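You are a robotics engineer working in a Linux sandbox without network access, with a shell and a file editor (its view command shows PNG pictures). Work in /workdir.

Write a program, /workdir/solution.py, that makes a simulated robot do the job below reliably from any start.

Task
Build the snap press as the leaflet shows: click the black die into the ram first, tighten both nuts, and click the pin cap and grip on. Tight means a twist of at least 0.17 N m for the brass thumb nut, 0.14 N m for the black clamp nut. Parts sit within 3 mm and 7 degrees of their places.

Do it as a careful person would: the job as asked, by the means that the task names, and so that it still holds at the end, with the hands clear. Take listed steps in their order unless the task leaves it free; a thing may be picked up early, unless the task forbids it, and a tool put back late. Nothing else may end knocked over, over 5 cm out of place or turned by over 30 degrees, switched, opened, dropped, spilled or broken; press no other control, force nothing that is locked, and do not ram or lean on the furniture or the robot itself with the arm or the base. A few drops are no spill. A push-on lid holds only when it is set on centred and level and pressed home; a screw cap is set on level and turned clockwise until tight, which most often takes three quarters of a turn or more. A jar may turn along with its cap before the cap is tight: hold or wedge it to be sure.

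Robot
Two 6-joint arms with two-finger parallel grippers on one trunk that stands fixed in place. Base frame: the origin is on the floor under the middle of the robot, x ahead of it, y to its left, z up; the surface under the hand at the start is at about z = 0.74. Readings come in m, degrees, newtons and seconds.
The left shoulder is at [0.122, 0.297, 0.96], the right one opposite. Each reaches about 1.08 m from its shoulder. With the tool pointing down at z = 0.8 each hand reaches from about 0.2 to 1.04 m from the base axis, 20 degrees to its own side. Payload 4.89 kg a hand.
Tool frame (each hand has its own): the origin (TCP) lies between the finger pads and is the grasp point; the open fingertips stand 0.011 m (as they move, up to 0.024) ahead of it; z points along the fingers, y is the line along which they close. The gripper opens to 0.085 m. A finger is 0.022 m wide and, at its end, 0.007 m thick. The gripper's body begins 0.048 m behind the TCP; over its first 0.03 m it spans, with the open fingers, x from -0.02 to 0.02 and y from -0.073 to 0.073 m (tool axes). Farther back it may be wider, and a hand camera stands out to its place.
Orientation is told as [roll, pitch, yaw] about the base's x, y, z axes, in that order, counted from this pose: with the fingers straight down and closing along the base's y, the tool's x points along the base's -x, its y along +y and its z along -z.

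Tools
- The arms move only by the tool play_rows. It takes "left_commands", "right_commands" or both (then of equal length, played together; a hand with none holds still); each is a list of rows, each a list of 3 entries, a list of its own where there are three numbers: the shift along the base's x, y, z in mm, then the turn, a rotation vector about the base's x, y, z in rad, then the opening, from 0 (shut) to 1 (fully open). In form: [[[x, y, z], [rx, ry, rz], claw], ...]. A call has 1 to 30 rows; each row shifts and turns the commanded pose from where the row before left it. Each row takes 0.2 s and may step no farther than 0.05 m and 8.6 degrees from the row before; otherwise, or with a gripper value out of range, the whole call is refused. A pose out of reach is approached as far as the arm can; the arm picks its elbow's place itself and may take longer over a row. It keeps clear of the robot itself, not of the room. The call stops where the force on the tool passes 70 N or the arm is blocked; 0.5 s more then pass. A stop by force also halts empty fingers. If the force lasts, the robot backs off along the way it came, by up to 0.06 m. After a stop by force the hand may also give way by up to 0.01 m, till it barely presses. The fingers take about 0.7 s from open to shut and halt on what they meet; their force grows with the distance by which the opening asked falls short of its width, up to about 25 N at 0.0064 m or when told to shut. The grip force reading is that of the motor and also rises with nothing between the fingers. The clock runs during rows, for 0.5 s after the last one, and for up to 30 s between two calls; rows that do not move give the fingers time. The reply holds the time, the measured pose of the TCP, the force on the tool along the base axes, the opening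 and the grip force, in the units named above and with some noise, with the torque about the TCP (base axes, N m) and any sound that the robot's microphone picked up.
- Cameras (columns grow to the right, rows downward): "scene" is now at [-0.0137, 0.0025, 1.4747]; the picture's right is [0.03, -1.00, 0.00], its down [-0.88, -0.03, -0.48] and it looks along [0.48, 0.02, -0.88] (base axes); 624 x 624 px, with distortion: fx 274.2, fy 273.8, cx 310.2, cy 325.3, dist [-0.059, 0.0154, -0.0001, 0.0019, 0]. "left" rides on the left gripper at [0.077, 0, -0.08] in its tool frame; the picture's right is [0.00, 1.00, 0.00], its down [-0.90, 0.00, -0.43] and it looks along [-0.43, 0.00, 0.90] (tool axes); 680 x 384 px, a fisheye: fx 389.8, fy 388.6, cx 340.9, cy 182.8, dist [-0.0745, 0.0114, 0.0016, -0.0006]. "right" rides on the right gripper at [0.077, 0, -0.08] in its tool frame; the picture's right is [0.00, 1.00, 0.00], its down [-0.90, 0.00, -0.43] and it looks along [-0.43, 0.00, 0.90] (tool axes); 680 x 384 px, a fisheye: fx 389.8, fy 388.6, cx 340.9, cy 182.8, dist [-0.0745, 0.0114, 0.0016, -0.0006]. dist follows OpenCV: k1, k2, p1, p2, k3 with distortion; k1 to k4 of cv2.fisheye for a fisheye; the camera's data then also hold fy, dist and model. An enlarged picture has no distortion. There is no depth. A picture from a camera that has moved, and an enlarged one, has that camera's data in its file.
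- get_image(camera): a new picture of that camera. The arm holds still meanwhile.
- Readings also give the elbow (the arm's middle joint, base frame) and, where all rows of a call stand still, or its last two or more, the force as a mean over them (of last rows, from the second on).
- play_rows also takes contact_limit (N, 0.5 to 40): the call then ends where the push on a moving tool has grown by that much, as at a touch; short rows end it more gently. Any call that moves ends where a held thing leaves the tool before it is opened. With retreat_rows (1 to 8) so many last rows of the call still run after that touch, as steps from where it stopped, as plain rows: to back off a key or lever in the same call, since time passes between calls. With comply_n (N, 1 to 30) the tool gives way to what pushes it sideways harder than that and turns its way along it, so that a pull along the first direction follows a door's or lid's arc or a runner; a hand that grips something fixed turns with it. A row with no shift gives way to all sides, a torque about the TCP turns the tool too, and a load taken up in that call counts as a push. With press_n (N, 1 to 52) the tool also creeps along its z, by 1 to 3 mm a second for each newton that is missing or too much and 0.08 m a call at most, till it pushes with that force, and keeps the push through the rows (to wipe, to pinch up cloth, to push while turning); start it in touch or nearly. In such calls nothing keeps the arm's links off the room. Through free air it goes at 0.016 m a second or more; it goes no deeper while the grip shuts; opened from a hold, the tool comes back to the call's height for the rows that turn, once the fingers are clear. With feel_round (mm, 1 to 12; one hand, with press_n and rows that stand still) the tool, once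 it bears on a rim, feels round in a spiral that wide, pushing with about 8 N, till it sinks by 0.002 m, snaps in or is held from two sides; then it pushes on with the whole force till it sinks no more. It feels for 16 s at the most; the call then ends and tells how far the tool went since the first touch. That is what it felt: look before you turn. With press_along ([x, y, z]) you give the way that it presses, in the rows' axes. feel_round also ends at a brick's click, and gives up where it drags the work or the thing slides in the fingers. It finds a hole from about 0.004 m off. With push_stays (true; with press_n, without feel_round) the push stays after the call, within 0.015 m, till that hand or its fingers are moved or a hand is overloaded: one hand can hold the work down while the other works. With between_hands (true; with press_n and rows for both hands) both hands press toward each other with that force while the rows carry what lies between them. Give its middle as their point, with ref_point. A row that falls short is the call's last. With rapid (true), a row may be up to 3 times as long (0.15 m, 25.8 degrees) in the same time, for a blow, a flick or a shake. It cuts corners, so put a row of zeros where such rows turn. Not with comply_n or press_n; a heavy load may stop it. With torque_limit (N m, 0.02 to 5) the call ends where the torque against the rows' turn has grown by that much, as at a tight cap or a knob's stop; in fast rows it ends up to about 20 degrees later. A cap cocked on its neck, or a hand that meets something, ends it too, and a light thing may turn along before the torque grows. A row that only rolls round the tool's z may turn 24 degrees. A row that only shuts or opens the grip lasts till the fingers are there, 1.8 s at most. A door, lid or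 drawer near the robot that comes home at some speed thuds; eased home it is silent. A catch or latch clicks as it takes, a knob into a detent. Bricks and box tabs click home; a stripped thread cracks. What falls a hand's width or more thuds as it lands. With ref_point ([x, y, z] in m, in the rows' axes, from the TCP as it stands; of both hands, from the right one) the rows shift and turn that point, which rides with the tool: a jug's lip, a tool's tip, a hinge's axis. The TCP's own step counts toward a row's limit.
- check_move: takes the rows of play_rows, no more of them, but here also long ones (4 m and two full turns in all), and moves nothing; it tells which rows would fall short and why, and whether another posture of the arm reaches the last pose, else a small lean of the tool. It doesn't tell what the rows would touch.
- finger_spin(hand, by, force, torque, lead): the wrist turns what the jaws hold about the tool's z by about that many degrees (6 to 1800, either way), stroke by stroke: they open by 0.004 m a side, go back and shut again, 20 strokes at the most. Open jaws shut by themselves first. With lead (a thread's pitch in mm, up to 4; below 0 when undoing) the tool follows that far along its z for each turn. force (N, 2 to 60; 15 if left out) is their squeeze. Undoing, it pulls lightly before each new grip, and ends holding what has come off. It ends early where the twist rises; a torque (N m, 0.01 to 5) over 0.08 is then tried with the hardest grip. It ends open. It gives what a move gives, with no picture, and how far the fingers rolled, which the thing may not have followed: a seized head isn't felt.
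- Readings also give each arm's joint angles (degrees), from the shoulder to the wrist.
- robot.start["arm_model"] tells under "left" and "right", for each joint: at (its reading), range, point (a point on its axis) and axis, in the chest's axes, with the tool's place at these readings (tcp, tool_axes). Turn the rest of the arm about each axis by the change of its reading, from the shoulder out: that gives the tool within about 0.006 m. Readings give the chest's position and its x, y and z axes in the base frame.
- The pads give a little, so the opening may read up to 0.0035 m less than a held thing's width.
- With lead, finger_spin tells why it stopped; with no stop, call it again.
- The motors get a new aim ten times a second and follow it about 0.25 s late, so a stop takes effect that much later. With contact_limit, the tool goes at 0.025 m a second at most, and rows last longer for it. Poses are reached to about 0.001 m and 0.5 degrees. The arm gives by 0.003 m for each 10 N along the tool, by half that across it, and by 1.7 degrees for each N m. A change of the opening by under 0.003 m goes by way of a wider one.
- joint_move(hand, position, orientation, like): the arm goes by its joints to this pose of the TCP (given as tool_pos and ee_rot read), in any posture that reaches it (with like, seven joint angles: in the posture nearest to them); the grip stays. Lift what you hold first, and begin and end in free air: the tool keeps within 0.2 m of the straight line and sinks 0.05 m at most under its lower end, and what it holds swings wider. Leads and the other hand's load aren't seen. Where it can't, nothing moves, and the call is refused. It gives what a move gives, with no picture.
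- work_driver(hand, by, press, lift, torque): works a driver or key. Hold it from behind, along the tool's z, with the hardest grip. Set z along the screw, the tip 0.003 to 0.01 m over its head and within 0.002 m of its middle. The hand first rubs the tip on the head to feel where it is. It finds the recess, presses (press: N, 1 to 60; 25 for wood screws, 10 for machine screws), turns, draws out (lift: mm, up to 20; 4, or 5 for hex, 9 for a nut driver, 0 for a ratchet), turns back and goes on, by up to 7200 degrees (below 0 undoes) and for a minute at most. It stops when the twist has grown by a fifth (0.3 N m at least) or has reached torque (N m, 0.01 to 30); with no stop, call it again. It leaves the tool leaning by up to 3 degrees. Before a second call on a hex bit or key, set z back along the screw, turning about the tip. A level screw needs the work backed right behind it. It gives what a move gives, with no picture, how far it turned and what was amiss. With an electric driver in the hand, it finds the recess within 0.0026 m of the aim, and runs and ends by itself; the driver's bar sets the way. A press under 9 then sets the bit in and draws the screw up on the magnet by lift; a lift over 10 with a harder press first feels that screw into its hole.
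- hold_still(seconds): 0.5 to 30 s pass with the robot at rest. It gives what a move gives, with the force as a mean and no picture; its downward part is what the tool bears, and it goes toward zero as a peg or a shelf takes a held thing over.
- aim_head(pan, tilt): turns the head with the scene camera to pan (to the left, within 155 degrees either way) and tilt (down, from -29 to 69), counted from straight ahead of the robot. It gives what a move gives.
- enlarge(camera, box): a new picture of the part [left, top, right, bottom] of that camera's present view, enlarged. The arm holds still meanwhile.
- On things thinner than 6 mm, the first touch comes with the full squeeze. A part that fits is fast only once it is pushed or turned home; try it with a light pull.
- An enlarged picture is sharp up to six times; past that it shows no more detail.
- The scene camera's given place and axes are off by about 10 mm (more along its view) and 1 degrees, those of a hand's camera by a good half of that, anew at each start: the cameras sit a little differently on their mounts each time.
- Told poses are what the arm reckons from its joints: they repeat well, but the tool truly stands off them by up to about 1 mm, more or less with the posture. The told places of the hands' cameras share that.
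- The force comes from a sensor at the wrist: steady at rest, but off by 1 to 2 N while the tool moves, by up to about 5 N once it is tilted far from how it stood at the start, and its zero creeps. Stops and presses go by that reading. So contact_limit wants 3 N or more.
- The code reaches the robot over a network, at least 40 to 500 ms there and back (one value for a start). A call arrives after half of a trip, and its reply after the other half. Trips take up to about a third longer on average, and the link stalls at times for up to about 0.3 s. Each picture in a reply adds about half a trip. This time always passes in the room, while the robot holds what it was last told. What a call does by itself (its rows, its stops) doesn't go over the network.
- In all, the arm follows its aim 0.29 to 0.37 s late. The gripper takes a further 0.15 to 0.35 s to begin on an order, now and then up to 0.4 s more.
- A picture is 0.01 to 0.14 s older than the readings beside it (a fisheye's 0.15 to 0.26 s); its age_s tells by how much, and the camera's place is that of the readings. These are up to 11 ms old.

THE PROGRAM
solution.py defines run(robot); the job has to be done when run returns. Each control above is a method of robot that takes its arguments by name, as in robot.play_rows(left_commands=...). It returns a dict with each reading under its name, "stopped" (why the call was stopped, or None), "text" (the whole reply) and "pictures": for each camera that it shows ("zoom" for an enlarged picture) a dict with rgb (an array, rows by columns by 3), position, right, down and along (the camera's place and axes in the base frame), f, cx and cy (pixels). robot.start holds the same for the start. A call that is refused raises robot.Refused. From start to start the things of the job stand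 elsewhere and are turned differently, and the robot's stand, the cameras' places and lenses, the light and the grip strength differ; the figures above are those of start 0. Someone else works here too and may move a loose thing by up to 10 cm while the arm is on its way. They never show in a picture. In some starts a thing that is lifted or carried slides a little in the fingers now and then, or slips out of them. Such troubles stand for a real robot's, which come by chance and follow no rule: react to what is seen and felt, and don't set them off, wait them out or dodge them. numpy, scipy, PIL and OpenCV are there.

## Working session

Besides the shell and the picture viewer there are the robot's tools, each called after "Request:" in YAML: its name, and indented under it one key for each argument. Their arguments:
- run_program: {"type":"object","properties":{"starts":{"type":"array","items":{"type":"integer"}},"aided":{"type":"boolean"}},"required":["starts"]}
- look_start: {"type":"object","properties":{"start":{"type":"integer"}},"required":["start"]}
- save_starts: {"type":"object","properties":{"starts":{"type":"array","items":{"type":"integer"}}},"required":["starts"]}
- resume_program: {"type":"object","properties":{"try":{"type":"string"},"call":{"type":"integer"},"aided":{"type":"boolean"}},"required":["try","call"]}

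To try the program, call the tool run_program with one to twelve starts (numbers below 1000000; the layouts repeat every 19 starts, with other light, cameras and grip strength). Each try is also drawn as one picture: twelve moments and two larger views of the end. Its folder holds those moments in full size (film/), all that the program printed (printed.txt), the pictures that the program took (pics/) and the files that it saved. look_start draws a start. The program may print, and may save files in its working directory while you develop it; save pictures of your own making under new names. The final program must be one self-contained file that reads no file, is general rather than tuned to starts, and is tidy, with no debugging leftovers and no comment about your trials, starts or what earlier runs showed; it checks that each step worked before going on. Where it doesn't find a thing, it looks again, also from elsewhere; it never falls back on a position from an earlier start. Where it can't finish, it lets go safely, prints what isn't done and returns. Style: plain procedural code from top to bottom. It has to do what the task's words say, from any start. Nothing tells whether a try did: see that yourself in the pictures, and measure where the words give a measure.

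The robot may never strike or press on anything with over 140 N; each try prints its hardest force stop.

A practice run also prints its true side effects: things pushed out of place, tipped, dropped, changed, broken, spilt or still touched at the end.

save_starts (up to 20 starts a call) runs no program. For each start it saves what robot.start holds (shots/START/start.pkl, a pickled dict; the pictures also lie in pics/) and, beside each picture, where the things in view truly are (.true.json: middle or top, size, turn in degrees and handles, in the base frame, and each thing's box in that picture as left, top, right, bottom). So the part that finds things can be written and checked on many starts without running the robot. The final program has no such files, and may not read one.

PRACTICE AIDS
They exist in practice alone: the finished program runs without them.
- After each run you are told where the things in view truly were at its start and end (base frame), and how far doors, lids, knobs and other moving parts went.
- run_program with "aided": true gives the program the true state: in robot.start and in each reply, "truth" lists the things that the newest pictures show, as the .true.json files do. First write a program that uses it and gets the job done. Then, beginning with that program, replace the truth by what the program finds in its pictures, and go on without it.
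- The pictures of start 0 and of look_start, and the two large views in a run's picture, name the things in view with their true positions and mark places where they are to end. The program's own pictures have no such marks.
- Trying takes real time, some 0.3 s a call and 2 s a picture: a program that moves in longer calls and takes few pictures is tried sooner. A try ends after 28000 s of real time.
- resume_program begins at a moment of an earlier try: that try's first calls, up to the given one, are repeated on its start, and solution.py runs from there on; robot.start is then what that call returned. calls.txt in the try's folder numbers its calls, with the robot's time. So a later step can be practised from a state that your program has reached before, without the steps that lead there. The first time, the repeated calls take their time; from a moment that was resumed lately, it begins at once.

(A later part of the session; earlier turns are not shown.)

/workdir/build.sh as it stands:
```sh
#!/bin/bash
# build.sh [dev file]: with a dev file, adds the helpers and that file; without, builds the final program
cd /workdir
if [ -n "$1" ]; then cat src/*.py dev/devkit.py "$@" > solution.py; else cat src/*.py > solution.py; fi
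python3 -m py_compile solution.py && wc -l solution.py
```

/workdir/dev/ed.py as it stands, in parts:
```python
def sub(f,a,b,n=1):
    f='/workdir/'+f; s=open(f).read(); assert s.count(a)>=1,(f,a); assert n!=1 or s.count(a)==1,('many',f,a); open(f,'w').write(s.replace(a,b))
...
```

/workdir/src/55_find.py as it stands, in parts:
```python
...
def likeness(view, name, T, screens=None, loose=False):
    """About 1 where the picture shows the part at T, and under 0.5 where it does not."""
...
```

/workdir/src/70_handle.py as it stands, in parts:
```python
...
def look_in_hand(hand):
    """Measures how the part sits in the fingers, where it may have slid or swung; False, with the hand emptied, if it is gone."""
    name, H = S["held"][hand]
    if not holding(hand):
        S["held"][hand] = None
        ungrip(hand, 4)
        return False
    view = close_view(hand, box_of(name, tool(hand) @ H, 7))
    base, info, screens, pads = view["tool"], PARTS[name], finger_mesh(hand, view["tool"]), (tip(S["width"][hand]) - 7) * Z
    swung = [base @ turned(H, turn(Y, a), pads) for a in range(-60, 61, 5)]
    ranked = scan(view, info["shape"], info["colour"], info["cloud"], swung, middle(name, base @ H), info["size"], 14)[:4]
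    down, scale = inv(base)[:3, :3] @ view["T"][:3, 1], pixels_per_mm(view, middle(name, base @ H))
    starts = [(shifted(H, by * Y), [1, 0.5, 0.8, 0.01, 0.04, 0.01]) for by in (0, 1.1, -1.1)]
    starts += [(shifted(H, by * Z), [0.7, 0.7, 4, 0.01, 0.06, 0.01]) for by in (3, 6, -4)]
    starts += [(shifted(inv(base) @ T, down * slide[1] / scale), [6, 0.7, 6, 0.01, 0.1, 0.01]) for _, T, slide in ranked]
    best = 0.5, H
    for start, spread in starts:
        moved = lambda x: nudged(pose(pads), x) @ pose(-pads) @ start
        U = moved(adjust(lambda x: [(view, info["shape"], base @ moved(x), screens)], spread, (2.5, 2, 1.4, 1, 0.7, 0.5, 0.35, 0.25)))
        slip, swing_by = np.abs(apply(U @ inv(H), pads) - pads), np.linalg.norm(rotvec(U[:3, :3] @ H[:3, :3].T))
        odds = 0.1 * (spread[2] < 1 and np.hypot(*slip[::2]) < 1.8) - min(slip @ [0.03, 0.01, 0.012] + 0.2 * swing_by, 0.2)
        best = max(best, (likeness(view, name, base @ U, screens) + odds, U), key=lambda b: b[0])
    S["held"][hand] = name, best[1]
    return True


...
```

```bash
cd /workdir && cat src/80_build* src/90_run*
```

```text
# ---------------------------------------------------------------- putting parts in place

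def tool_for(hand, seat):
    """The tool's pose with the held part in the seat."""
    name, H = S["held"][hand]
    return aligned(name, seat, S["aim"][hand] @ H) @ inv(H)


def region(name):
    """Which of the edge points of what the part sits on lie near its seat."""
    centre, half = SEATS[name][4]
    return (np.abs(PARTS[SEATS[name][0]]["shape"]["point"] - centre) < half).all(1)


def vantage(hand, name, hover):
    """The tool pose near hover from which the hand's camera sees most of the part's seat."""
    on, cloud, load = SEATS[name][0], obstacles(hand=OTHER[hand]), S["held"][hand]
    shape = only(PARTS[on]["shape"], region(name))
    side = unit(np.cross(Z, hover[:3, 1]))
    best = -np.inf, hover
    for by in [a * side + b * hover[:3, 1] + c * Z for a in (0, 35, -35, 70, -70) for b in (0, 45, -45) for c in (0, 35)]:
        T = shifted(hover, by)
        if not by.any() or (posture(hand, T)[0] > 2 and clearance(hand, T, S["width"][hand], cloud, load) > 8):
            view = dict(lens_at(hand, T), tool=T)
            seen = len(outline(shape, pose_of(on), view, screens_for(view, on), 400))
            best = max(best, (np.log(seen + 3) - np.linalg.norm(by) / 110 - 0.3 * by.any(), T), key=lambda b: b[0])
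    return best[1]


def sight(hand, name):
    """The pose of what the part sits on, as the hand's camera sees it near the seat."""
    on = SEATS[name][0]
    view = close_view(hand, apply(pose_of(on), PARTS[on]["shape"]["point"][region(name)]), 14)
    spread = dict(frame=[1, 1, 0.3, 0.1, 0.1, 0.15], head=[1, 1, 0.15, 0.1, 0.1, 0.8], lever=[1, 1, 1, 0.3, 2, 2])[on]
    return fit([view], on, pose_of(on), spread, (3, 2.5, 2, 1.4, 1, 0.7, 0.5, 0.4), screens_for(view, on))


def relax(hand, idle):
    """Backs off till the tool hardly presses on anything; idle is the force that it reads in free air."""
    for _ in range(3):
        load, z = force_on(hand) - idle, tool(hand)[:3, 2]
        if np.linalg.norm(load) < 2.5:
            break
        shift_by(hand, 0.15 * load + 0.2 * (load @ z) * z, 4, rest=2)
    S["aim"][hand] = tool(hand)


def push_home(hand, W, way, push):
    """Moves the tool along way to W, yielding to the side, till it meets a push of so many newtons; returns how far short it stays."""
    short = lambda: (W - tool(hand))[:3, 3] @ way
    for _ in range(4):
        if not shift_by(hand, (short() + 0.3 * push) * way, push / 6, rest=2, contact_limit=push)["stopped"]:
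            break
        for _ in range(12):
            load = force_on(hand) - S["idle"][hand]
            if -load @ way > push:
                return short()
            aside = load - (load @ way) * way
            shift_by(hand, 0.8 * way + 0.1 * aside * (np.linalg.norm(aside) > 2), rest=2)
    return short()


def slide_in(hand, seat, way, depth, push=10, slack=4.5):
    """Slides the held part along way into its seat, trying all round where it sticks; True if it got to within slack mm of it."""
    W, latched = tool_for(hand, seat), S["clicked"]
    settle(hand, shifted(W, -(depth + 8) * way), way)
    S["idle"][hand] = force_on(hand)
    for yaw in range(0, 420, 60):
        short = push_home(hand, W, way, push)
        relax(hand, S["idle"][hand])
        if short < slack or S["clicked"] > latched or not holding(hand):
            return holding(hand)
        shift_by(hand, -2.5 * way)
        play(hand, [shifted(W, 2.2 * swing(Z, way) @ level(yaw) - (short + 3.5) * way)], stride=0.8, contact_limit=4)
    return False


def click_in(hand, seat, way, depth):
    """Pushes the held part into its seat, harder by steps, while a busy other hand pushes back; True if it was heard to click."""
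    S["clicked"] = False
    if slide_in(hand, seat, way, depth):
        for _ in range(12):
            if S["clicked"] or (S["idle"][hand] - force_on(hand)) @ way > 18:
                break
            shift_by(hand, 0.8 * way)
            if S["busy"]:
                shift_by(S["busy"], -0.8 * way)
        for pushing in filter(None, [hand, S["busy"]]):
            relax(pushing, S["idle"][pushing])
    return S["clicked"]


def probe_in(hand, seat, way, depth):
    """Slides the lever between the cheeks, a little above the ram, and tries farther to either side where it meets one of them."""
    for aside in (0, 0.6, -0.6, 1.2, -1.2, 0.3, -0.3, 1.8, -1.8, 2.4, -2.4):
        W = shifted(tool_for(hand, seat), aside * np.cross(Z, way))
        settle(hand, shifted(W, -(depth + 3) * way), way)
        if not shift_by(hand, 9 * way, 1.2, rest=0, contact_limit=4)["stopped"]:
            if not shift_by(hand, (depth - 6) * way, 2, contact_limit=8)["stopped"]:
                return True
        shift_by(hand, -((tool(hand) - W)[:3, 3] @ way + depth + 3) * way, 4)
    return False


def seat_stations(name, hands=HANDS, suits=None, beside=()):
    """The part's seat as a goal for the planner; beside are points to be kept clear as well."""
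    seat, way, depth = seat_of(name)
    seats = [seat, seat @ EITHER_WAY_UP[name]] if name in EITHER_WAY_UP else [seat]
    return [station(name, T, np.vstack([obstacles(name), *beside]), hands, (depth + 15) * way, suits) for T in seats]


def install(name, enter=slide_in, goals=None, start=None):
    """Takes a part to its seat and gets it in with enter; returns the hand, which still holds it.

    start(hand, seat) may choose the tool's pose at the seat once the part is in the hand.
    """
    hand, on = None, SEATS[name][0]
    for tries in range(6):
        if not (hand and S["held"][hand]):
            hand, W = bring(name, goals or (lambda: seat_stations(name)))
        seat, way, depth = seat_of(name)
        H = S["held"][hand][1] @ upending(name, W @ S["held"][hand][1], seat)
        S["held"][hand] = name, H
        W = start(hand, seat) if start else aligned(name, seat, W @ H) @ inv(H)
        hover = shifted(W, -(depth + 15) * way)
        look = vantage(hand, name, hover)
        if not carry(hand, look):
            lay_aside(hand)
            continue
        if on == "ram" and look_at_loose(hand, on) > 5:
            if not ram_stands(on):
                raise RuntimeError("the ram no longer stands ready for the die")
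            continue
        base = pose_of(on) if on == "ram" else sight(hand, name)
        if on != "frame":
            S["at"][on] = base
        seat, way, depth = seat_of(name, base)
        W = tool_for(hand, seat)
        if not ((np.allclose(look, hover) or carry(hand, shifted(W, -(depth + 15) * way))) and can_finish(hand, W)):
            lay_aside(hand)
        elif enter(hand, seat, way, depth) and holding(hand):
            return hand
        else:
            draw_out(hand)
            if tries % 2:
                lay_aside(hand)
    raise RuntimeError(f"the {name} does not go into its place")


def withdraw(hand):
    S["busy"] = None if S["busy"] == hand else S["busy"]
    ungrip(hand)
    play(hand, [backed(S["aim"][hand], 12), backed(S["aim"][hand], 45)], stride=15)


def confirm(hand, name):
    """Looks at a part that was let go of, and fails unless it sits in its place."""
    view = close_view(hand, box_of(name, S["at"][name], 10))
    screens, seat = screens_for(view, name), seat_of(name)[0]
    T = fit([view], name, S["at"][name], [1, 1, 1, 1.2, 1.2, 1.2], (3, 2, 1.4, 1, 0.7, 0.5), screens)
    if support(view, PARTS[name]["shape"], T, screens, 0.5).mean() < 0.35:
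        seek([name])
    else:
        S["at"][name] = T
    off, ray = middle(name, S["at"][name]) - middle(name, seat), unit(middle(name, seat) - view["T"][:3, 3])
    off -= 0.6 * (off @ ray) * ray  # One camera tells distance less surely than direction.
    if np.linalg.norm(off) > 3.5 or angle(S["at"][name][:3, 2], seat[:3, 2]) > 7:
        raise RuntimeError(f"the {name} does not sit in its place")


# ---------------------------------------------------------------- nuts

def axial(W, G):
    """Only grasps from above the top of a round part, along its axis, will do."""
    return np.where((G[:, 2, 2] < -0.999) & (np.hypot(G[:, 0, 3], G[:, 1, 3]) < 1), 0, np.inf)


def free_sweep(hand, W, width):
    """The tool's pose at the start of the longest clockwise stroke that it has room for at W, and that stroke in degrees."""
    cloud = obstacles("thumb nut", "clamp nut")
    poses = [turned(W, turn(Z, heading(S["press"][:3, 0]) - heading(W[:3, 1]) - a), W[:3, 3]) for a in range(0, 360, 3)]
    free = [spare > 4 and min(clearance(hand, shifted(T, h * Z), width + 6, cloud) for h in (0, 8)) > 1.2
            for T, spare in zip(poses, posture(hand, np.array(poses))[0])]
    runs = np.array([(free * 2 + [False]).index(False, i) - i for i in range(len(free))])
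    best = np.argmax(runs + 3 * np.array([T[:3, 0] @ W[:3, 0] for T in poses]))
    return poses[best], 3 * (min(runs[best], 61) - 1)


def run_down(hand, sweep, step):
    """Turns the nut by as many strokes as one call holds; returns their number, or 0 if the twist rose."""
    z, wide = S["aim"][hand][:3, 2], S["width"][hand] + 6
    rolls = lambda by, most, claw: [[[0, 0, 0], (z * np.radians(by) / (abs(by) // most + 1)).tolist(), claw / 85]] * int(abs(by) // most + 1)
    stroke = rolls(0, 1, 0) + rolls(sweep, step, 0) + rolls(0, 1, 0) + rolls(0, 1, wide) + rolls(-sweep, 22, wide)
    count, S["claw"][hand] = max(30 // len(stroke), 1), wide
    if order("play_rows", **{hand + "_commands": stroke * count}, torque_limit=0.09)["stopped"]:
        S["aim"][hand] = tool(hand)
        set_claw(hand, wide)
        return 0
    return count


def start_on_stud(hand, seat, way, depth):
    """Feels for the top of the stud with the nut's face, and then for the place at which the nut sinks below it."""
    W, cloud = tool_for(hand, seat), obstacles()
    W = max((shifted(W, by * W[:3, 1]) for by in (5, -5)), key=lambda T: clearance(hand, shifted(T, -depth * way), S["width"][hand], cloud))
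    settle(hand, shifted(W, -(depth + 8) * way), way)
    S["idle"][hand] = force_on(hand)
    top = push_home(hand, W, way, 5)
    shift_by(hand, -5 * way)
    return abs(top - depth) < 5 and slide_in(hand, seat, way, top, 5, top - 1.7)


def on_stud(name):
    T, (seat, _, depth) = S["at"].get(name), seat_of(name)
    return T is not None and apart(name, T, seat) < depth + 3 and np.linalg.norm((T - seat)[:2, 3]) < 3.5 and angle(T[:3, 2], Z) < 8


def screw_on(name, pitch):
    """Sets a nut on its stud, or takes hold of it there, and turns it down till the twist rises."""
    seat, (G, widths, poor) = seat_of(name)[0], grasps(name)
    if on_stud(name):
        hand, g = "right", np.argmin(poor + axial(None, G))
        if not seize(hand, name, g, free_sweep(hand, pose(S["at"][name][:3, 3]) @ G[g], widths[g])[0]):
            raise RuntimeError(f"the {name} cannot be gripped on its stud")
    else:
        hand = install(name, start_on_stud, lambda: seat_stations(name, suits=axial),
                       lambda hand, seat: free_sweep(hand, tool_for(hand, seat), S["width"][hand])[0])
    top, sweep = tool(hand), min(free_sweep(hand, tool_for(hand, seat), S["width"][hand])[1], 108)
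    length, turns, rises = (top @ S["held"][hand][1] - seat)[2, 3], 0, 0
    while rises < 2 and turns < length / pitch + 4:
        strokes = run_down(hand, sweep, 22 if (turns + 1.3) * pitch < length and not rises else 7)
        turns, rises = turns + max(strokes, 0.3) * sweep / 360, 0 if strokes else rises + 1
        play(hand, [shifted(top, -min(turns * pitch, length) * Z)], rest=0)
    withdraw(hand)
    confirm(hand, name)


def pinch_round(name, aim):
    """Turns a nut by one stroke between the shut fingertips of both hands, till the twist reaches aim; returns the twist.

    Two arms bear on the rim far harder than one pair of jaws, which slips on smooth metal before the nut is tight.
    """
    radius, centre = PARTS[name]["holds"][0][0] / 2, np.r_[S["at"][name][:2, 3], seat_of(name)[0][2, 3] + 11.5]
    ways, start = {hand: SIDE[hand] * S["press"][:3, :2] for hand in HANDS}, {}
    for hand in sorted(HANDS, key=lambda hand: np.linalg.norm(tool(hand)[:3, 3] - centre)):
        R, S["claw"][hand] = S["press"][:3, :3] @ turn(X, -42 * SIDE[hand]) @ DOWN, 0
        start[hand] = pose(centre + ways[hand] @ [-1, radius + 4] - R @ [0, -7 * SIDE[hand], tip(0)], R)
        go(hand, shifted(start[hand], 40 * Z))
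    for hand in HANDS:
        if play(hand, [shifted(start[hand], 12 * Z), start[hand]], stride=7, rest=3, contact_limit=7)["stopped"]:
            raise RuntimeError(f"the {hand} hand does not get down beside the {name}")
        S["idle"][hand] = force_on(hand)
        shift_by(hand, ways[hand] @ [0, -8], 1, contact_limit=4)
    twist, load = 0, dict.fromkeys(HANDS, (0, 0))
    for step in range(21):
        move_both({hand: ways[hand] @ [0.75 * (step > 3), np.clip(0.17 * (load[hand][1] - 30), -2, 1)] for hand in HANDS})
        load = {hand: (force_on(hand) - S["idle"][hand]) @ ways[hand] for hand in HANDS}
        twist = max(twist, -(load["left"][0] + load["right"][0]) * radius / 1000)
        if twist > aim or (step > 2 and min(load["left"][1], load["right"][1]) < 10):
            break
    move_both({hand: ways[hand] @ [-1.5, 9] for hand in HANDS})
    move_both(dict.fromkeys(HANDS, 40 * Z))
    return twist


def tighten(name, tight):
    """Turns a nut that is down till it takes a good two times the twist that counts as tight."""
    for _ in range(4):
        twist = pinch_round(name, 2.1 * tight)
        if twist > 1.7 * tight:
            print(f"The {name} takes a twist of {twist:.2f} N m.")
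            return
    raise RuntimeError(f"the {name} takes a twist of only {twist:.2f} N m")


# ---------------------------------------------------------------- the steps of the leaflet

def leaning(towards, degrees):
    """A cost for tool poses that do not point about so many degrees off the vertical, towards a direction in the press's axes."""
    aim = S["press"][:3, :3] @ (np.sin(np.radians(degrees)) * towards - np.cos(np.radians(degrees)) * Z)
    return lambda W, G: (angle(W[:, :3, 2], aim) / 20) ** 2


def ram_stands(name):
    """Whether the ram stands firmly on its flange, where a hand can get at its top."""
    T, (seat, way, depth) = S["at"][name], seat_of("black die", S["at"][name])
    return angle(T[:3, 2], Z) < 2.5 and np.ptp(floor(apply(T, ring(4, 0)), 0)) < 1 \
        and np.isfinite(station("black die", seat, obstacles(name, "black die"), HANDS, (depth + 15) * way, axial)["best"]).any()


def click_die():
    """Stands the ram on its flange and clicks the die into it; a die that has come unlatched is taken out and put in anew."""
    name = "ram with die" if "ram with die" in S["at"] else "ram"
    for _ in range(3):
        if not S["clicked"]:
            locate([name] if name != "ram" else [name, "black die"])
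            if not ram_stands(name):
                set_down(*bring(name, lambda: stopovers(name, obstacles(name), HANDS, [-Z])))
    if not S["clicked"]:
        if name != "ram":
            S["at"]["ram"] = S["at"].pop(name)
            S["at"]["black die"] = seat_of("black die")[0]
        hand = install("black die", click_in)
        withdraw(hand)
        confirm(hand, "black die")
    if "ram" in S["at"]:
        S["at"].pop("black die", None)
        S["at"]["ram with die"] = S["at"].pop("ram")


def put_on(name, push=10):
    hand = install(name, lambda *place: slide_in(*place, push))
    withdraw(hand)
    confirm(hand, name)


def put_head_on():
    put_on("head", 12)
    S["at"]["head"] = S["press"] @ CLAMPED


def put_ram_in():
    click_die()
    hand = install("ram with die", lambda *place: slide_in(*place, 5))
    if not S["clicked"]:
        draw_out(hand)
        raise RuntimeError("the black die came unlatched on its way in")
    withdraw(hand)
    confirm(hand, "ram with die")


def line_up_eye():
    """Brings the hole in the lever, which the left hand holds, in line with those in the cheeks, as the right hand's camera sees them."""
    if not take_viewpoint("right", apply(S["at"]["head"], [-10, 0, 78]), 260, (80, 100, 60, 120), (55, 42, 68)):
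        raise RuntimeError("the right hand finds no place from which to see the lever")
    for _ in range(4):
        lever = tool("left") @ S["held"]["left"][1]
        view = close_view("right", np.vstack([box_of("lever", lever, 5), apply(S["at"]["head"], corners([-17, -17, 20], [60, 17, 95]))]))
        reaches = 3, 2, 1.4, 1, 0.7, 0.5, 0.4
        S["at"]["head"] = head = fit([view], "head", S["at"]["head"], [1, 0.7, 1, 0.2, 0.5, 0.3], reaches, screens_for(view, "head"))
        lever = shifted(lever, -apply(inv(head), lever[:3, 3])[1] * head[:3, 1])
        lever = fit([view], "lever", lever, [1.5, 0.2, 1.5, 0.2, 1.5, 0.2], reaches, screens_for(view, "lever"))
        if support(view, PARTS["lever"]["shape"], lever, screens_for(view, "lever"), 0.6).mean() < 0.3:
            raise RuntimeError("the lever is not seen between the cheeks")
        S["held"]["left"] = "lever", inv(tool("left")) @ lever
        seat, across_it = shifted(seat_of("lever")[0], -3.6 * Z), head[:3, 1]
        miss, pitch = (seat - lever)[:3, 3], rotvec(seat[:3, :3] @ lever[:3, :3].T) @ across_it
        miss -= (miss @ across_it) * across_it
        if np.linalg.norm(miss) < 0.7:
            return
        goal = turned(S["aim"]["left"], turn(across_it, np.degrees(pitch)), lever[:3, 3])
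        play("left", [goal, shifted(goal, miss)], stride=1, twist=1, rest=2)
    if np.linalg.norm(miss) > 1.5:
        raise RuntimeError("the lever's hole does not come in line with the cheeks")


def pin_stations():
    return seat_stations("pin", ["right"], leaning(Y, 40))


def cap_stations(pin_tool):
    """The cap's seat for the left hand, with room to spare beside the right one, which is at pin_tool."""
    return seat_stations("cap", ["left"], leaning(-Y, 40), [arm_cloud("right", shifted(pin_tool, 5 * S["press"][:3, 1]), 45)])


def hinge_lever():
    """The left hand holds the lever while the right one pushes the pin through; then the right one backs the pin for the cap."""
    W = bring("pin", pin_stations, pick=False)[1]
    bring("cap", lambda: cap_stations(W), pick=False)
    room = [arm_cloud("right", shifted(W, -back * S["press"][:3, 1]), 45) for back in (0, 50)]
    S["busy"] = install("lever", probe_in, lambda: seat_stations("lever", ["left"], leaning(X, 20), room))
    line_up_eye()
    install("pin", lambda *place: slide_in(*place, 7), pin_stations)
    withdraw("left")
    S["at"]["lever"], S["busy"] = S["at"]["head"] @ HINGED, "right"


def back_pin():
    """Takes hold of the pin's head again and pushes the pin home."""
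    leg = plan("pin", pin_stations(), ["right"])
    if leg:
        bring("cap", lambda: cap_stations(leg[2]), pick=False)
    if not (leg and seize("right", "pin", *leg[1:3])):
        raise RuntimeError("the pin cannot be gripped in its place")
    seat, way, _ = seat_of("pin")
    S["busy"], S["idle"]["right"] = "right", force_on("right")
    push_home("right", tool_for("right", seat), way, 7)
    relax("right", S["idle"]["right"])


def click_cap():
    if not S["held"]["right"]:
        back_pin()
    install("cap", click_in, lambda: cap_stations(tool("right")))
    for hand in HANDS:
        withdraw(hand)
    confirm("left", "cap")
    confirm("right", "pin")


def click_grip():
    hand = install("grip", click_in)
    withdraw(hand)
    confirm(hand, "grip")


# ---------------------------------------------------------------- the job

def free_hands():
    """Lets go of a part that stays in its place by itself, lays any other aside, and parks both hands."""
    for hand in ("right", "left") if S["busy"] == "left" else HANDS:
        if S["held"][hand] and not holding(hand):
            look_in_hand(hand)
        if S["held"][hand] and engaged(S["held"][hand][0], tool(hand) @ S["held"][hand][1]):
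            if S["held"][hand][0] in ("thumb nut", "clamp nut") or S["busy"] == hand == "right":
                withdraw(hand)
            else:
                draw_out(hand)
        S["busy"] = None if S["busy"] == hand else S["busy"]
        lay_aside(hand)
    S["busy"] = None
    for hand in HANDS:
        park(hand)


STEPS = [
    ("find the kit", survey),
    ("click the black die into the ram", click_die),
    ("put the brass die in the anvil", lambda: put_on("brass die")),
    ("lay the edge guide over the studs", lambda: put_on("edge guide")),
    ("screw the thumb nut on", lambda: screw_on("thumb nut", 1.0)),
    ("tighten the thumb nut", lambda: tighten("thumb nut", 0.17)),
    ("put the head on the column", put_head_on),
    ("screw the clamp nut on", lambda: screw_on("clamp nut", 1.25)),
    ("tighten the clamp nut", lambda: tighten("clamp nut", 0.14)),
    ("stand the spring on the head", lambda: put_on("spring", 4)),
    ("put the ram through the spring", put_ram_in),
    ("pin the lever to the head", hinge_lever),
    ("click the cap on the pin", click_cap),
    ("click the grip on the lever", click_grip),
]


def attempt(action):
    """Runs the action; False, with the trouble printed, if it could not be finished."""
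    try:
        action()
        return True
    except (RuntimeError, S["robot"].Refused) as trouble:
        print(f"Trouble: {trouble}.")
        return False


def perform(step):
    """Does a step, and starts it afresh if it goes wrong; True once it has worked."""
    S["barred"] = []
    for _ in range(5):
        if attempt(step):
            return True
        if not any(attempt(free_hands) for _ in range(3)):
            break
    return False


def run(robot):
    begin(robot)
    for done, (_, step) in enumerate(STEPS):
        if not perform(step):
            print("Not done: " + "; ".join(words for words, _ in STEPS[done:]) + ".")
            return
    attempt(free_hands)
    print("The snap press is built.")
```

```bash
cd /workdir && cat dev/trace.py dev/full.py dev/devkit.py
```

```text
# ---- tracing
LOG=dict(calls=0,views=0,marks=[],verbose=False)
_order,_close_view,_plan,_likeness,_look_in_hand,_look_at_loose=order,close_view,plan,likeness,look_in_hand,look_at_loose
def say(*a): print(*a,flush=True); open('log.txt','a').write(' '.join(str(x) for x in a)+'\n')
def note(*a): open('log.txt','a').write(f"  [{LOG['calls']} {S['reading']['clock']:.0f}s] "+' '.join(str(x) for x in a)+'\n')
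def local(T): return apply(inv(S['press']),T[:3,3])
def order(name,**k):
    LOG['calls']+=1
    r=_order(name,**k)
    if name=='check_move' and 'fall short' in r['text']: note('check_move',r['text'][-230:].replace('\n',' '))
    if name not in('enlarge','get_image','check_move','aim_head') and (r['stopped'] or r.get('heard') or (set(k)-{'left_commands','right_commands','torque_limit','seconds'} and k.get('contact_limit')!=7)):
        h=LOG['hand']=k.get('hand') or ('left' if 'left_commands' in k else 'right' if 'right_commands' in k else LOG.get('hand','right'))
        note(name,h,{a:b for a,b in k.items() if 'commands' not in a and a!='hand'},'at',local(tool(h)),'F',force_on(h),'M',np.array(r[h+'_torque']),'op %.1f'%opening_of(h),
             {a:str(b)[:50 if a=='stopped' else 200] for a,b in r.items() if b and not a.startswith(('left','right','chest','head','stopped ')) and a not in('text','pictures','truth','clock')})
    return r
def close_view(*a,**k):
    v=_close_view(*a,**k); LOG['views']+=1; v['id']=LOG['views']; keep(f"v{v['id']}",v); LOG['view']=v; return v
def mark(name,T,text=''):
    LOG['marks'].append((LOG['view']['id'],name,T,text)); pickle.dump(LOG['marks'],open('marks.pkl','wb'))
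def plan(name,*a):
    t=time.time(); r=_plan(name,*a); note('plan',name,r and S['last plan'],'%.1fs'%(time.time()-t)); return r
def look_in_hand(h):
    n,H=S['held'][h]; ok=_look_in_hand(h)
    if ok:
        v=LOG['view']; H2=S['held'][h][1]; l=_likeness(v,n,v['tool']@H2,finger_mesh(h,v['tool']))
        note('in hand',n,'v%d'%v['id'],'l %.2f'%l,'mid',middle(n,H2),'d',middle(n,H2)-middle(n,H),np.degrees(rotvec(H2[:3,:3]@H[:3,:3].T)),'op %.1f'%opening_of(h),'Fz %.1f'%force_on(h)[2],'tool',(inv(tool(h))@v['tool'])[:3,3]); mark(n,v['tool']@H2,'held %.2f'%l)
    else: say('LOST',n,opening_of(h))
    return ok
def look_at_loose(h,n):
    old=S['at'][n]; d=_look_at_loose(h,n); v=LOG['view']; T=S['at'][n]; l=_likeness(v,n,T,screens_for(v,n))
    note('loose',n,'v%d'%v['id'],'l %.2f'%l,'moved %.1f'%d,middle(n,T)-middle(n,old),'at',local(T),'tilt %.1f'%angle(T[:3,2],Z)); mark(n,T,'loose %.2f'%l); return d
def checkpoint(name):
    order('hold_still',seconds=0.5); S['log']=(LOG['calls'],LOG['views']); dump(name); say('==',name,'call',LOG['calls'],'t %.0f'%S['reading']['clock'])
def restore(robot,path):
    S.clear(); S.update(pickle.load(open(path,'rb'))); S.update(robot=robot,reading=robot.start); LOG['calls'],LOG['views']=S['log']; S['stand']=surface(STAND,20); S.setdefault('idle',{}); S.setdefault('barred',[]); S.setdefault('taken',{}); S.setdefault('clicked',False)

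_play=play
def play(hand,path,*a,**k):
    r=_play(hand,path,*a,**k)
    if LOG['verbose']: note('play',hand,'off',tool(hand)[:3,3]-path[-1][:3,3],np.degrees(rotvec(tool(hand)[:3,:3]@path[-1][:3,:3].T)),'F',force_on(hand),'op %.1f'%opening_of(hand))
    return r
_sight,_slide_in,_vantage=sight,slide_in,vantage
def vantage(h,n,hover):
    T=_vantage(h,n,hover); note('vantage',n,(T-hover)[:3,3],'tool z',hover[:3,2],'x',hover[:3,0]); return T
def sight(h,n):
    on=SEATS[n][0]; old=pose_of(on); T=_sight(h,n); v=LOG['view']; s=support(v,PARTS[on]['shape'],T,screens_for(v,on))
    note('sight',on,'v%d'%v['id'],'s %.2f n %d'%(s.mean(),len(s)),'d seat',(seat_of(n,T)[0]-seat_of(n,old)[0])[:3,3],np.degrees(rotvec(T[:3,:3]@old[:3,:3].T))); mark(on,T,'sight %.2f'%s.mean()); return T
def slide_in(h,seat,*a,**k):
    r=_slide_in(h,seat,*a,**k); n,H=S['held'][h]; note('slid',n,r,'off',(tool(h)@H-seat)[:3,3],'origin',local(tool(h)@H),'load',force_on(h)-S['idle'][h]); return r
install.__defaults__=(slide_in,None,None)
_confirm,_pinch_round,_line_up_eye,_fit=confirm,pinch_round,line_up_eye,fit
def confirm(h,n):
    seat=seat_of(n)[0]; old=S['at'][n]; k=LOG['views']+1
    try: _confirm(h,n)
    finally:
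        v=loadv('v%d'%k); T=S['at'].get(n,old); s=support(v,PARTS[n]['shape'],T,screens_for(v,n),0.5); LOG['view']=v
        note('confirm',n,'v%d'%k,'s %.2f n %d'%(s.mean(),len(s)),local(T),'off seat',middle(n,T)-middle(n,seat),'tilt %.1f'%angle(T[:3,2],seat[:3,2]),'yaw %.1f'%wrap(heading(T[:3,0])-heading(seat[:3,0]))); mark(n,T,'confirm')
_move_both=move_both
def move_both(by):
    _move_both(by); LOG.setdefault('pinch',[]).append('/'.join('%.0f,%.0f'%tuple((force_on(h)-S['idle'][h])@S['press'][:3,:2]*[-SIDE[h],SIDE[h]]) for h in HANDS))
def pinch_round(*a):
    LOG['pinch']=[]; r=_pinch_round(*a); note('pinch',a,'%.3f'%r,*LOG['pinch']); return r
def fit(views,n,T,*a,**k):
    U=_fit(views,n,T,*a,**k)
    if LOG.get('fits'): note('  fit',n,'v%d'%views[0]['id'],local(U),'d',(U-T)[:3,3],np.degrees(rotvec(U[:3,:3]@T[:3,:3].T))); mark(n,U,'fit')
    return U
def line_up_eye():
    LOG['fits']=True
    try: _line_up_eye()
    finally: LOG['fits']=False
def shot(h,n,T=None):
    T=S['at'][n] if T is None else T; v=close_view(h,box_of(n,T,12)); sc=screens_for(v,n); U=fit([v],n,T,[1.5,1.5,1.5,2,2,2],(3,2,1.4,1,.7,.5),sc)
    note('shot',n,'v%d'%v['id'],'l %.2f'%_likeness(v,n,U,sc),local(U),'d',(U-T)[:3,3],np.degrees(rotvec(U[:3,:3]@T[:3,:3].T))); mark(n,U,'shot'); return U
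def stereo(hand,names,at=(-20,0,120),dist=230,ways=((-80,50),(-30,45),(0,20))):
    views=[]
    for yaw,slant in ways:
        if travel(hand,viewpoint(hand,apply(S['press'],at),dist,SIDE[hand]*yaw,slant)):
            views.append(close_view(hand,np.vstack([box_of(n,S['at'][n],5) for n in names])))
            for n in names:
                v=views[-1]; T=fit([v],n,S['at'][n],[1.5,1.5,1.5,2,2,2],(3,2,1.4,1,.7,.5),screens_for(v,n)); note('  one',n,local(T),np.degrees(rotvec(T[:3,:3]@seat_of(n)[0][:3,:3].T))); mark(n,T,'stereo')
    for n in names:
        T0=S['at'][n]; c=pose(middle(n,T0)); moved=lambda x:nudged(c,x)@inv(c)@T0
        T=moved(adjust(lambda x:[(v,PARTS[n]['shape'],moved(x),screens_for(v,n)) for v in views],[2,2,2,.03,.03,.03],(3,2,1.4,1,.7,.5)))
        note('stereo',n,local(T),np.degrees(rotvec(T[:3,:3]@seat_of(n)[0][:3,:3].T))); S['at'][n]=T
_push_home=push_home
def push_home(h,W,way,push):
    k=LOG['calls']; r=_push_home(h,W,way,push); note('push','short %.1f'%r,'calls',LOG['calls']-k,'aside',(tool(h)-W)[:3,3]+r*way,'load',force_on(h)-S['idle'][h]); return r
_get_to,_make_room,_lay_aside=get_to,make_room,lay_aside
def get_to(h,g):
    r=_get_to(h,g)
    if not r: note('NOWAY',h,local(g),g[:3,2]); S['goal']=(h,g); dump('noway%d'%LOG['calls'])
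    return r
def make_room(n,h):
    note('ROOM',n,local(S['at'][n])); dump('room%d'%LOG['calls']); return _make_room(n,h)
def lay_aside(h):
    if S['held'][h]: note('ASIDE',S['held'][h][0])
    return _lay_aside(h)
import traceback
_perform=perform
def attempt(action):
    try: action(); return True
    except (RuntimeError,S['robot'].Refused) as e:
        say('TROUBLE',LOG['calls'],str(e)[:150]); open('log.txt','a').write(traceback.format_exc()[-1500:]); dump('trouble%d'%LOG['calls']); return False
def perform(step):
    ok=_perform(step); n=[w for w,s in STEPS if s is step][0]; k=[s for w,s in STEPS].index(step)
    order('hold_still',seconds=0.5); S['log']=(LOG['calls'],LOG['views']); dump('step%d'%k); note('==',k,n,ok); return ok
_seek=seek
def seek(names):
    note('SEEK',names)
    _seek(names); note('sought',{n:(local(S['at'][n]).round().tolist(),round(angle(S['at'][n][:3,2],Z)),round(S['scores'][n],2).item()) for n in names})
def carry_on(robot,path,first,last=99):
    restore(robot,path)
    for words,step in STEPS[first:last+1]:
        if not perform(step): say('NOT DONE',words); return
    attempt(free_hands); say('BUILT')

# ======================= development helpers
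import pickle, time, os
from PIL import Image
np.set_printoptions(precision=2, suppress=True, linewidth=200)
TRUE={"brass die":"brass die","edge guide":"edge guide","head":"press head","spring":"return spring","ram":"ram","lever":"press lever","pin":"pivot pin","thumb nut":"brass thumb nut","clamp nut":"black clamp nut","black die":"black die","grip":"lever grip","cap":"pin cap"}
def keep(name,view):
    pickle.dump({k:v for k,v in view.items() if k not in('soft','rgb')},open(name+'.pkl','wb')); Image.fromarray(view['rgb']).save(name+'.png',compress_level=1); return view
def loadv(name):
    v=pickle.load(open(name+'.pkl','rb')); v['rgb']=np.array(Image.open(name+'.png').convert('RGB')); v['soft']=[]; return v
def dump(name): pickle.dump(dict({k:v for k,v in S.items() if k not in('robot','reading')},grasps={},reading={k:v for k,v in S.get('reading',{}).items() if k not in('pictures',)}),open(name+'.state','wb'))
def truth_world(truth):
    T={t['name']:t for t in truth}
    S['press']=pose(np.array(T['press frame']['centre'])*1000*[1,1,0]+[0,0,749.3])
    t=T['snap press leaflet']; S['leaflets']=[(pose(np.array(t['centre'])*1000*[1,1,0]+[0,0,740],turn(Z,t['yaw']+90))@pose([-96.5,0,0]))]
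    return T
def draw(view,items,size=480,crop=None,rot=True):
    im=view['rgb'].copy(); uvs=[]
    for shape,T,*sc in items:
        i=outline(shape,T,view,sc[0] if sc else None,most=700); uvs.append(project(view,apply(T,shape['point'][i])))
    lo=np.zeros(2); w=max(im.shape)
    if crop and uvs and len(uvs[0]): uv=uvs[0]; c=(uv.max(0)+uv.min(0))/2; w=np.ptp(uv,axis=0).max()*crop+10; lo=c-w/2
    k=size/w
    if k<0.7: im=cv2.GaussianBlur(im,(0,0),0.4/k)
    im=cv2.warpAffine(im,np.array([[k,0,-lo[0]*k],[0,k,-lo[1]*k]]),(size,size if crop else int(im.shape[0]*k)),flags=cv2.INTER_CUBIC)
    for uv,col in zip(uvs,[(255,0,255),(0,255,255),(255,128,0)]*9):
        for u in (uv-lo)*k: cv2.circle(im,(int(u[0]*16),int(u[1]*16)),10,col,-1,cv2.LINE_AA,4)
    return np.ascontiguousarray(im[::-1,::-1] if rot and view['camera']!='scene' else im)
def label(im,text):
    for k,t in enumerate(text.split('\n')):
        cv2.putText(im,t,(3,13+14*k),0,0.42,(0,0,0),3); cv2.putText(im,t,(3,13+14*k),0,0.42,(255,255,255),1)
    return im
def tile(ims,cols,name='pics/a.png'):
    h=max(i.shape[0] for i in ims); w=max(i.shape[1] for i in ims); rows=-(-len(ims)//cols)
    W=np.zeros((h*rows,w*cols,3),np.uint8)
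    for k,i in enumerate(ims): W[h*(k//cols):h*(k//cols)+i.shape[0],w*(k%cols):w*(k%cols)+i.shape[1]]=i
    Image.fromarray(W).save(name)
```

```bash
cd /workdir && cat /tmp/t3.py; cat dev/ed.py; cat dev/all.py; cat dev/why.py; df -h /workdir | tail -1; du -sh runs
```

```text
exec(open('/workdir/dev/why.py').read())
import glob,sys
vec=lambda s:np.array([float(x) for x in s.split()])
for d in sorted(glob.glob(sys.argv[1])):
    M={m[0]:m for m in pickle.load(open(d+'/marks.pkl','rb')) if m[3].startswith('held')}; load(d+'/step0.state'); ts=[]; ls=[]
    for l in open(d+'/log.txt'):
        m=re.search(r' in hand (.*) v(\d+) l ([\d.]+) mid \[(.*?)\] d \[(.*?)\] \[(.*?)\] op ([\d.]+)',l)
        if not m: continue
        n,i=m[1],int(m[2]); v=loadv(f'{d}/v{i}'); h=v['camera']; H2=inv(v['tool'])@M[i][2]
        R=Rotation.from_rotvec(np.radians(vec(m[6]))).as_matrix().T@H2[:3,:3]; H=pose(vec(m[4])-vec(m[5])-R@PARTS[n]['centre'],R)
        S['held'][h]=n,H; S['width'][h]=min(grasps(n)[1],key=lambda w:abs(w-float(m[7]))) if 0 else float(m[7]); S['reading'][h+'_opening']=float(m[7])/1000
        close_view=lambda *a:v; tool=lambda h:v['tool']
        t=time.time(); look_in_hand(h); ts.append(time.time()-t); U=S['held'][h][1]; l2=likeness(v,n,v['tool']@U,finger_mesh(h,v['tool'])); ls.append(l2-float(m[3]))
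        dd=middle(n,U)-middle(n,H)
        if np.linalg.norm(middle(n,U)-middle(n,H2))>0.9 or np.linalg.norm(vec(m[5]))>1.8 or l2<0.75: print(d[5:],n,i,'l',m[3],'-> %.2f'%l2,'d',vec(m[5]),'->',dd,'rot %.1f'%np.degrees(rotvec(U[:3,:3]@H[:3,:3].T))[1],'toolz',v['tool'][2,[0,2]])
    print(d,'n',len(ts),'mean time %.2f max %.1f'%(np.mean(ts),max(ts)),'dl %.3f'%np.mean(ls),flush=True)
def sub(f,a,b,n=1):
    f='/workdir/'+f; s=open(f).read(); assert s.count(a)>=1,(f,a); assert n!=1 or s.count(a)==1,('many',f,a); open(f,'w').write(s.replace(a,b))
import re
def swap(F,name,new):
    s=open(F).read(); m=re.search(r'^def %s\(.*?(?=^\n\n(?:def |# ---|[A-Z]+ = )|\Z)'%name,s,re.S|re.M); open(F,'w').write(s[:m.start()]+new.lstrip('\n')+s[m.end():])
import glob as _g
for _f in sorted(_g.glob('/workdir/src/*.py'))+['/workdir/dev/devkit.py']: exec(compile(open(_f).read(),_f,'exec'))
exec(open('/workdir/dev/all.py').read())
def load(p):
    S.clear(); S.update(pickle.load(open(p,'rb'))); S.setdefault('barred',[]); S['stand']=surface(STAND,20)
def local(T): return apply(inv(S['press']),T[:3,3])
def loose_options(name,n=6):
    cloud=obstacles(name); st=station(name,S['at'][name],cloud); G,widths,poor=grasps(name)
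    idx=np.argwhere(np.isfinite(st['cost'])); print(name,'at',local(S['at'][name]),'axis',S['at'][name][:3,2],'finite',len(idx),'leaflet',[local(T) for T in S['leaflets']])
    out=[]
    for h,g,s in idx[np.random.default_rng(0).permutation(len(idx))[:1500]]:
        W=st['spins'][s]@G[g]; out.append((min(clearance(HANDS[h],T,widths[g]+14,cloud) for T in (W,backed(W,14),backed(W,35))),clearance(HANDS[h],W,widths[g]+5,cloud),HANDS[h],W[:3,2].round(2),W[:3,1].round(2),round(float(st['cost'][h,g,s]+poor[g]),1)))
    for o in sorted(out,key=lambda o:-o[0])[:n]: print('  %.1f %.1f'%o[:2],*o[2:])
def deep(name,goals,own=False,hands=HANDS):
    t=time.time(); keep={}
    import builtins
    global stopovers,station,look_into
    _so,_li=stopovers,look_into; n=[0]
    def so(*a): keep['stops']=_so(*a); return keep['stops']
    def li(name,place,h,g): n[0]+=1; keep.setdefault('first',place); return _li(name,place,h,g)
    stopovers,look_into=so,li
    try: plan(name,goals,hands,own); print('plan',S['last plan'])
    except RuntimeError as e: print(e)
    stopovers,look_into=_so,_li
    print('looks',n[0],'%.1fs'%(time.time()-t),'goal finite',[np.isfinite(g['best']).sum(1) for g in goals])
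    if 'first' in keep:
        st=keep['first']; print('start finite',np.isfinite(st['best']).sum(1),'sure',len(st['sure']))
        for p in keep.get('stops',[])[::max(1,len(keep.get('stops',[]))//14)]: print('  stop',local(p['spins'][0]).round(),p['spins'][0][:3,2].round(1),np.isfinite(p['best']).sum(1),'with start',np.isfinite(p['best']+st['best']).sum(1),'with goal',np.isfinite(p['best']+goals[0]['best']).sum(1))
/dev/vda        252G  8.9G   73G  11% /
7.2G	runs
```

```bash
cd /workdir && python3 - <<'E'
exec(open('dev/ed.py').read())
sub('src/70_handle.py','''        odds = 0.1 * (spread[2] < 1 and np.hypot(*slip[::2]) < 1.8) - min(slip @ [0.03, 0.01, 0.012] + 0.2 * swing_by, 0.2)
        best = max(best, (likeness(view, name, base @ U, screens) + odds, U), key=lambda b: b[0])
''','''        score = likeness(view, name, base @ U, screens)
        unmoved = score > 0.75 and spread[2] < 1 and np.hypot(*slip[::2]) < 1.8
        best = max(best, (score + 0.1 * unmoved - min(slip @ [0.03, 0.01, 0.012] + 0.2 * swing_by, 0.2), U), key=lambda b: b[0])
''')
E
(timeout 550 python3 /tmp/t3.py 'runs/047_start[15]*' > /tmp/t3a.txt 2>&1 &); timeout 550 python3 /tmp/t3.py 'runs/046_start[136]*' > /tmp/t3b.txt 2>&1; sleep 20; cat /tmp/t3a.txt /tmp/t3b.txt
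```

```text
047_start10 edge guide 48 l 1.10 -> 1.21 d [-0.87 -0.09 -0.25] -> [-0.88 -1.19 -0.23] rot 0.2 toolz [ 0.13 -0.99]
047_start10 edge guide 49 l 1.05 -> 1.15 d [-0.02 -0.14  0.06] -> [-0.07 -1.2   0.1 ] rot -0.2 toolz [ 0. -1.]
047_start10 head 61 l 1.02 -> 1.03 d [ 1.95 -0.3   4.38] -> [ 1.93 -0.35  4.4 ] rot 3.9 toolz [ 0.25 -0.97]
runs/047_start10 n 39 mean time 0.32 max 0.4 dl 0.019
047_start12 edge guide 50 l 1.13 -> 1.14 d [0.67 0.07 1.67] -> [0.64 0.08 1.85] rot 4.8 toolz [ 0.01 -1.  ]
runs/047_start12 n 38 mean time 0.33 max 0.4 dl 0.000
runs/047_start13 n 37 mean time 0.33 max 0.5 dl 0.001
047_start14 lever 83 l 1.25 -> 1.24 d [-0.74 -0.26  0.6 ] -> [-0.41 -0.06 -0.22] rot -0.2 toolz [ 0. -1.]
047_start14 pin 95 l 0.82 -> 0.81 d [-2.11  0.41  1.11] -> [-0.2   1.47  0.15] rot -0.5 toolz [ 0.49 -0.87]
runs/047_start14 n 39 mean time 0.33 max 0.4 dl 0.004
047_start15 edge guide 32 l 0.97 -> 1.00 d [-0.63 -0.2   0.24] -> [-0.37 -1.05 -0.01] rot -0.4 toolz [ 0. -1.]
047_start15 edge guide 33 l 1.09 -> 1.15 d [-0.25 -0.08  0.26] -> [-0.22 -1.17  0.23] rot -0.3 toolz [ 0.01 -1.  ]
047_start15 pin 69 l 0.92 -> 0.95 d [ 0.34 -0.15  0.13] -> [ 0.31 -1.15  0.19] rot 0.2 toolz [ 0.5  -0.87]
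runs/047_start15 n 41 mean time 0.34 max 0.4 dl 0.013
runs/047_start17 n 35 mean time 0.35 max 0.4 dl -0.001
047_start5 black die 18 l 0.88 -> 0.92 d [ 4.46 -0.13 -0.36] -> [0.24 0.84 5.35] rot 0.3 toolz [-0. -1.]
047_start5 head 72 l 0.88 -> 0.98 d [ 0.77 -0.14  0.28] -> [2.71 0.02 0.99] rot 3.7 toolz [ 0. -1.]
047_start5 head 74 l 0.83 -> 0.83 d [0.99 0.22 2.88] -> [0.96 0.28 2.93] rot 3.1 toolz [ 0.01 -1.  ]
047_start5 clamp nut 78 l 0.92 -> 1.06 d [-1.98  0.26 -1.62] -> [ 0.1   0.37 -4.2 ] rot -0.5 toolz [ 0.01 -1.  ]
047_start5 pin 124 l 0.87 -> 1.06 d [-0.17  0.22 -0.25] -> [-0.14  1.62 -0.3 ] rot 0.8 toolz [ 0.58 -0.82]
runs/047_start5 n 43 mean time 0.29 max 0.4 dl 0.017
046_start1 thumb nut 33 l 1.01 -> 1.17 d [ 0.77 -0.27  0.65] -> [ 1.68 -0.3   0.27] rot 5.7 toolz [ 0.15 -0.99]
046_start1 ram with die 69 l 0.71 -> 0.70 d [-0.57 -0.35  0.45] -> [-0.52 -0.36  0.35] rot -0.3 toolz [-0.02 -1.  ]
046_start1 ram with die 70 l 0.74 -> 0.74 d [-0.2  -0.01  0.22] -> [-0.16 -0.01  0.14] rot 0.0 toolz [-0.02 -1.  ]
runs/046_start1 n 40 mean time 0.33 max 0.5 dl 0.007
046_start11 spring 54 l 0.80 -> 0.80 d [-1.87 -0.07  2.04] -> [-1.88 -0.08  2.04] rot -1.7 toolz [-0.87 -0.5 ]
runs/046_start11 n 38 mean time 0.33 max 0.4 dl 0.005
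046_start15 edge guide 32 l 0.93 -> 1.08 d [-0.51 -0.06 -0.06] -> [-0.56 -1.28 -0.02] rot -0.4 toolz [-0. -1.]
046_start15 edge guide 33 l 1.03 -> 1.16 d [-0.16 -0.   -0.08] -> [-0.32 -1.25  0.09] rot 0.3 toolz [ 0. -1.]
046_start15 thumb nut 41 l 1.17 -> 1.20 d [1.9  0.01 1.3 ] -> [ 0.59 -0.08  2.92] rot 0.2 toolz [ 0.02 -1.  ]
runs/046_start15 n 10 mean time 0.30 max 0.3 dl 0.053
046_start16 pin 83 l 0.87 -> 0.91 d [ 0.08 -0.1   0.07] -> [-0.03  1.58 -0.06] rot 0.3 toolz [ 0.58 -0.82]
runs/046_start16 n 37 mean time 0.33 max 0.4 dl 0.005
046_start18 edge guide 29 l 1.14 -> 1.16 d [-0.45  0.02  0.26] -> [-0.34 -0.91 -0.32] rot -0.4 toolz [ 0. -1.]
046_start18 ram with die 90 l 0.72 -> 0.74 d [-0.24 -0.1   0.25] -> [-0.19 -0.13  0.22] rot -0.1 toolz [-0.71 -0.71]
runs/046_start18 n 54 mean time 0.32 max 0.4 dl 0.010
046_start3 black die 18 l 0.90 -> 1.13 d [0.25 0.09 0.33] -> [1.19 0.07 0.21] rot 6.9 toolz [ 0.14 -0.99]
046_start3 head 39 l 0.97 -> 0.98 d [2.4  0.18 4.43] -> [2.43 0.34 4.39] rot 3.0 toolz [-0.01 -1.  ]
046_start3 clamp nut 44 l 1.03 -> 1.03 d [ 0.61 -0.03  5.64] -> [ 0.06 -0.07  6.2 ] rot -0.5 toolz [ 0. -1.]
046_start3 ram with die 66 l 1.02 -> 1.13 d [ 0.09 -0.05  1.1 ] -> [-0.89 -0.03  2.22] rot -0.3 toolz [-0.56 -0.83]
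046_start3 ram with die 73 l 0.73 -> 0.73 d [-0.09  0.14  0.1 ] -> [-0.13  0.12  0.16] rot -0.3 toolz [-0.73 -0.68]
046_start3 pin 97 l 1.17 -> 1.17 d [-2.06 -0.17 -0.15] -> [-2.15 -0.18 -0.06] rot -1.0 toolz [-0.01 -0.96]
runs/046_start3 n 39 mean time 0.36 max 0.5 dl 0.015
046_start6 spring 63 l 1.18 -> 1.20 d [ 0.25 -0.38  0.13] -> [ 0.33 -1.34  0.31] rot -2.5 toolz [ 0.01 -1.  ]
046_start6 pin 84 l 0.85 -> 1.00 d [0.63 0.05 0.31] -> [ 0.74 -1.44  0.3 ] rot 0.1 toolz [ 0.5  -0.87]
046_start6 pin 85 l 0.84 -> 0.86 d [ 0.27 -0.02 -0.05] -> [ 0.21 -1.32 -0.02] rot -0.1 toolz [ 0.34 -0.94]
runs/046_start6 n 39 mean time 0.33 max 0.7 dl 0.018
```

```bash
cd /workdir && cat dev/full.py | tail -5; grep -n "def run" dev/*.py | head; ./build.sh dev/trace.py dev/full.py; rm -rf /tmp/src_048; cp -r src /tmp/src_048
```

```text
def carry_on(robot,path,first,last=99):
    restore(robot,path)
    for words,step in STEPS[first:last+1]:
        if not perform(step): say('NOT DONE',words); return
    attempt(free_hands); say('BUILT')
dev/body.py:1:def run(robot):
dev/e1.py:1:def run(robot):
dev/gather.py:1:def run(robot):
dev/m1.py:1:def run(robot):
dev/m2.py:1:def run(robot):
dev/m3.py:1:def run(robot):
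dev/m4.py:1:def run(robot):
2300 solution.py
```

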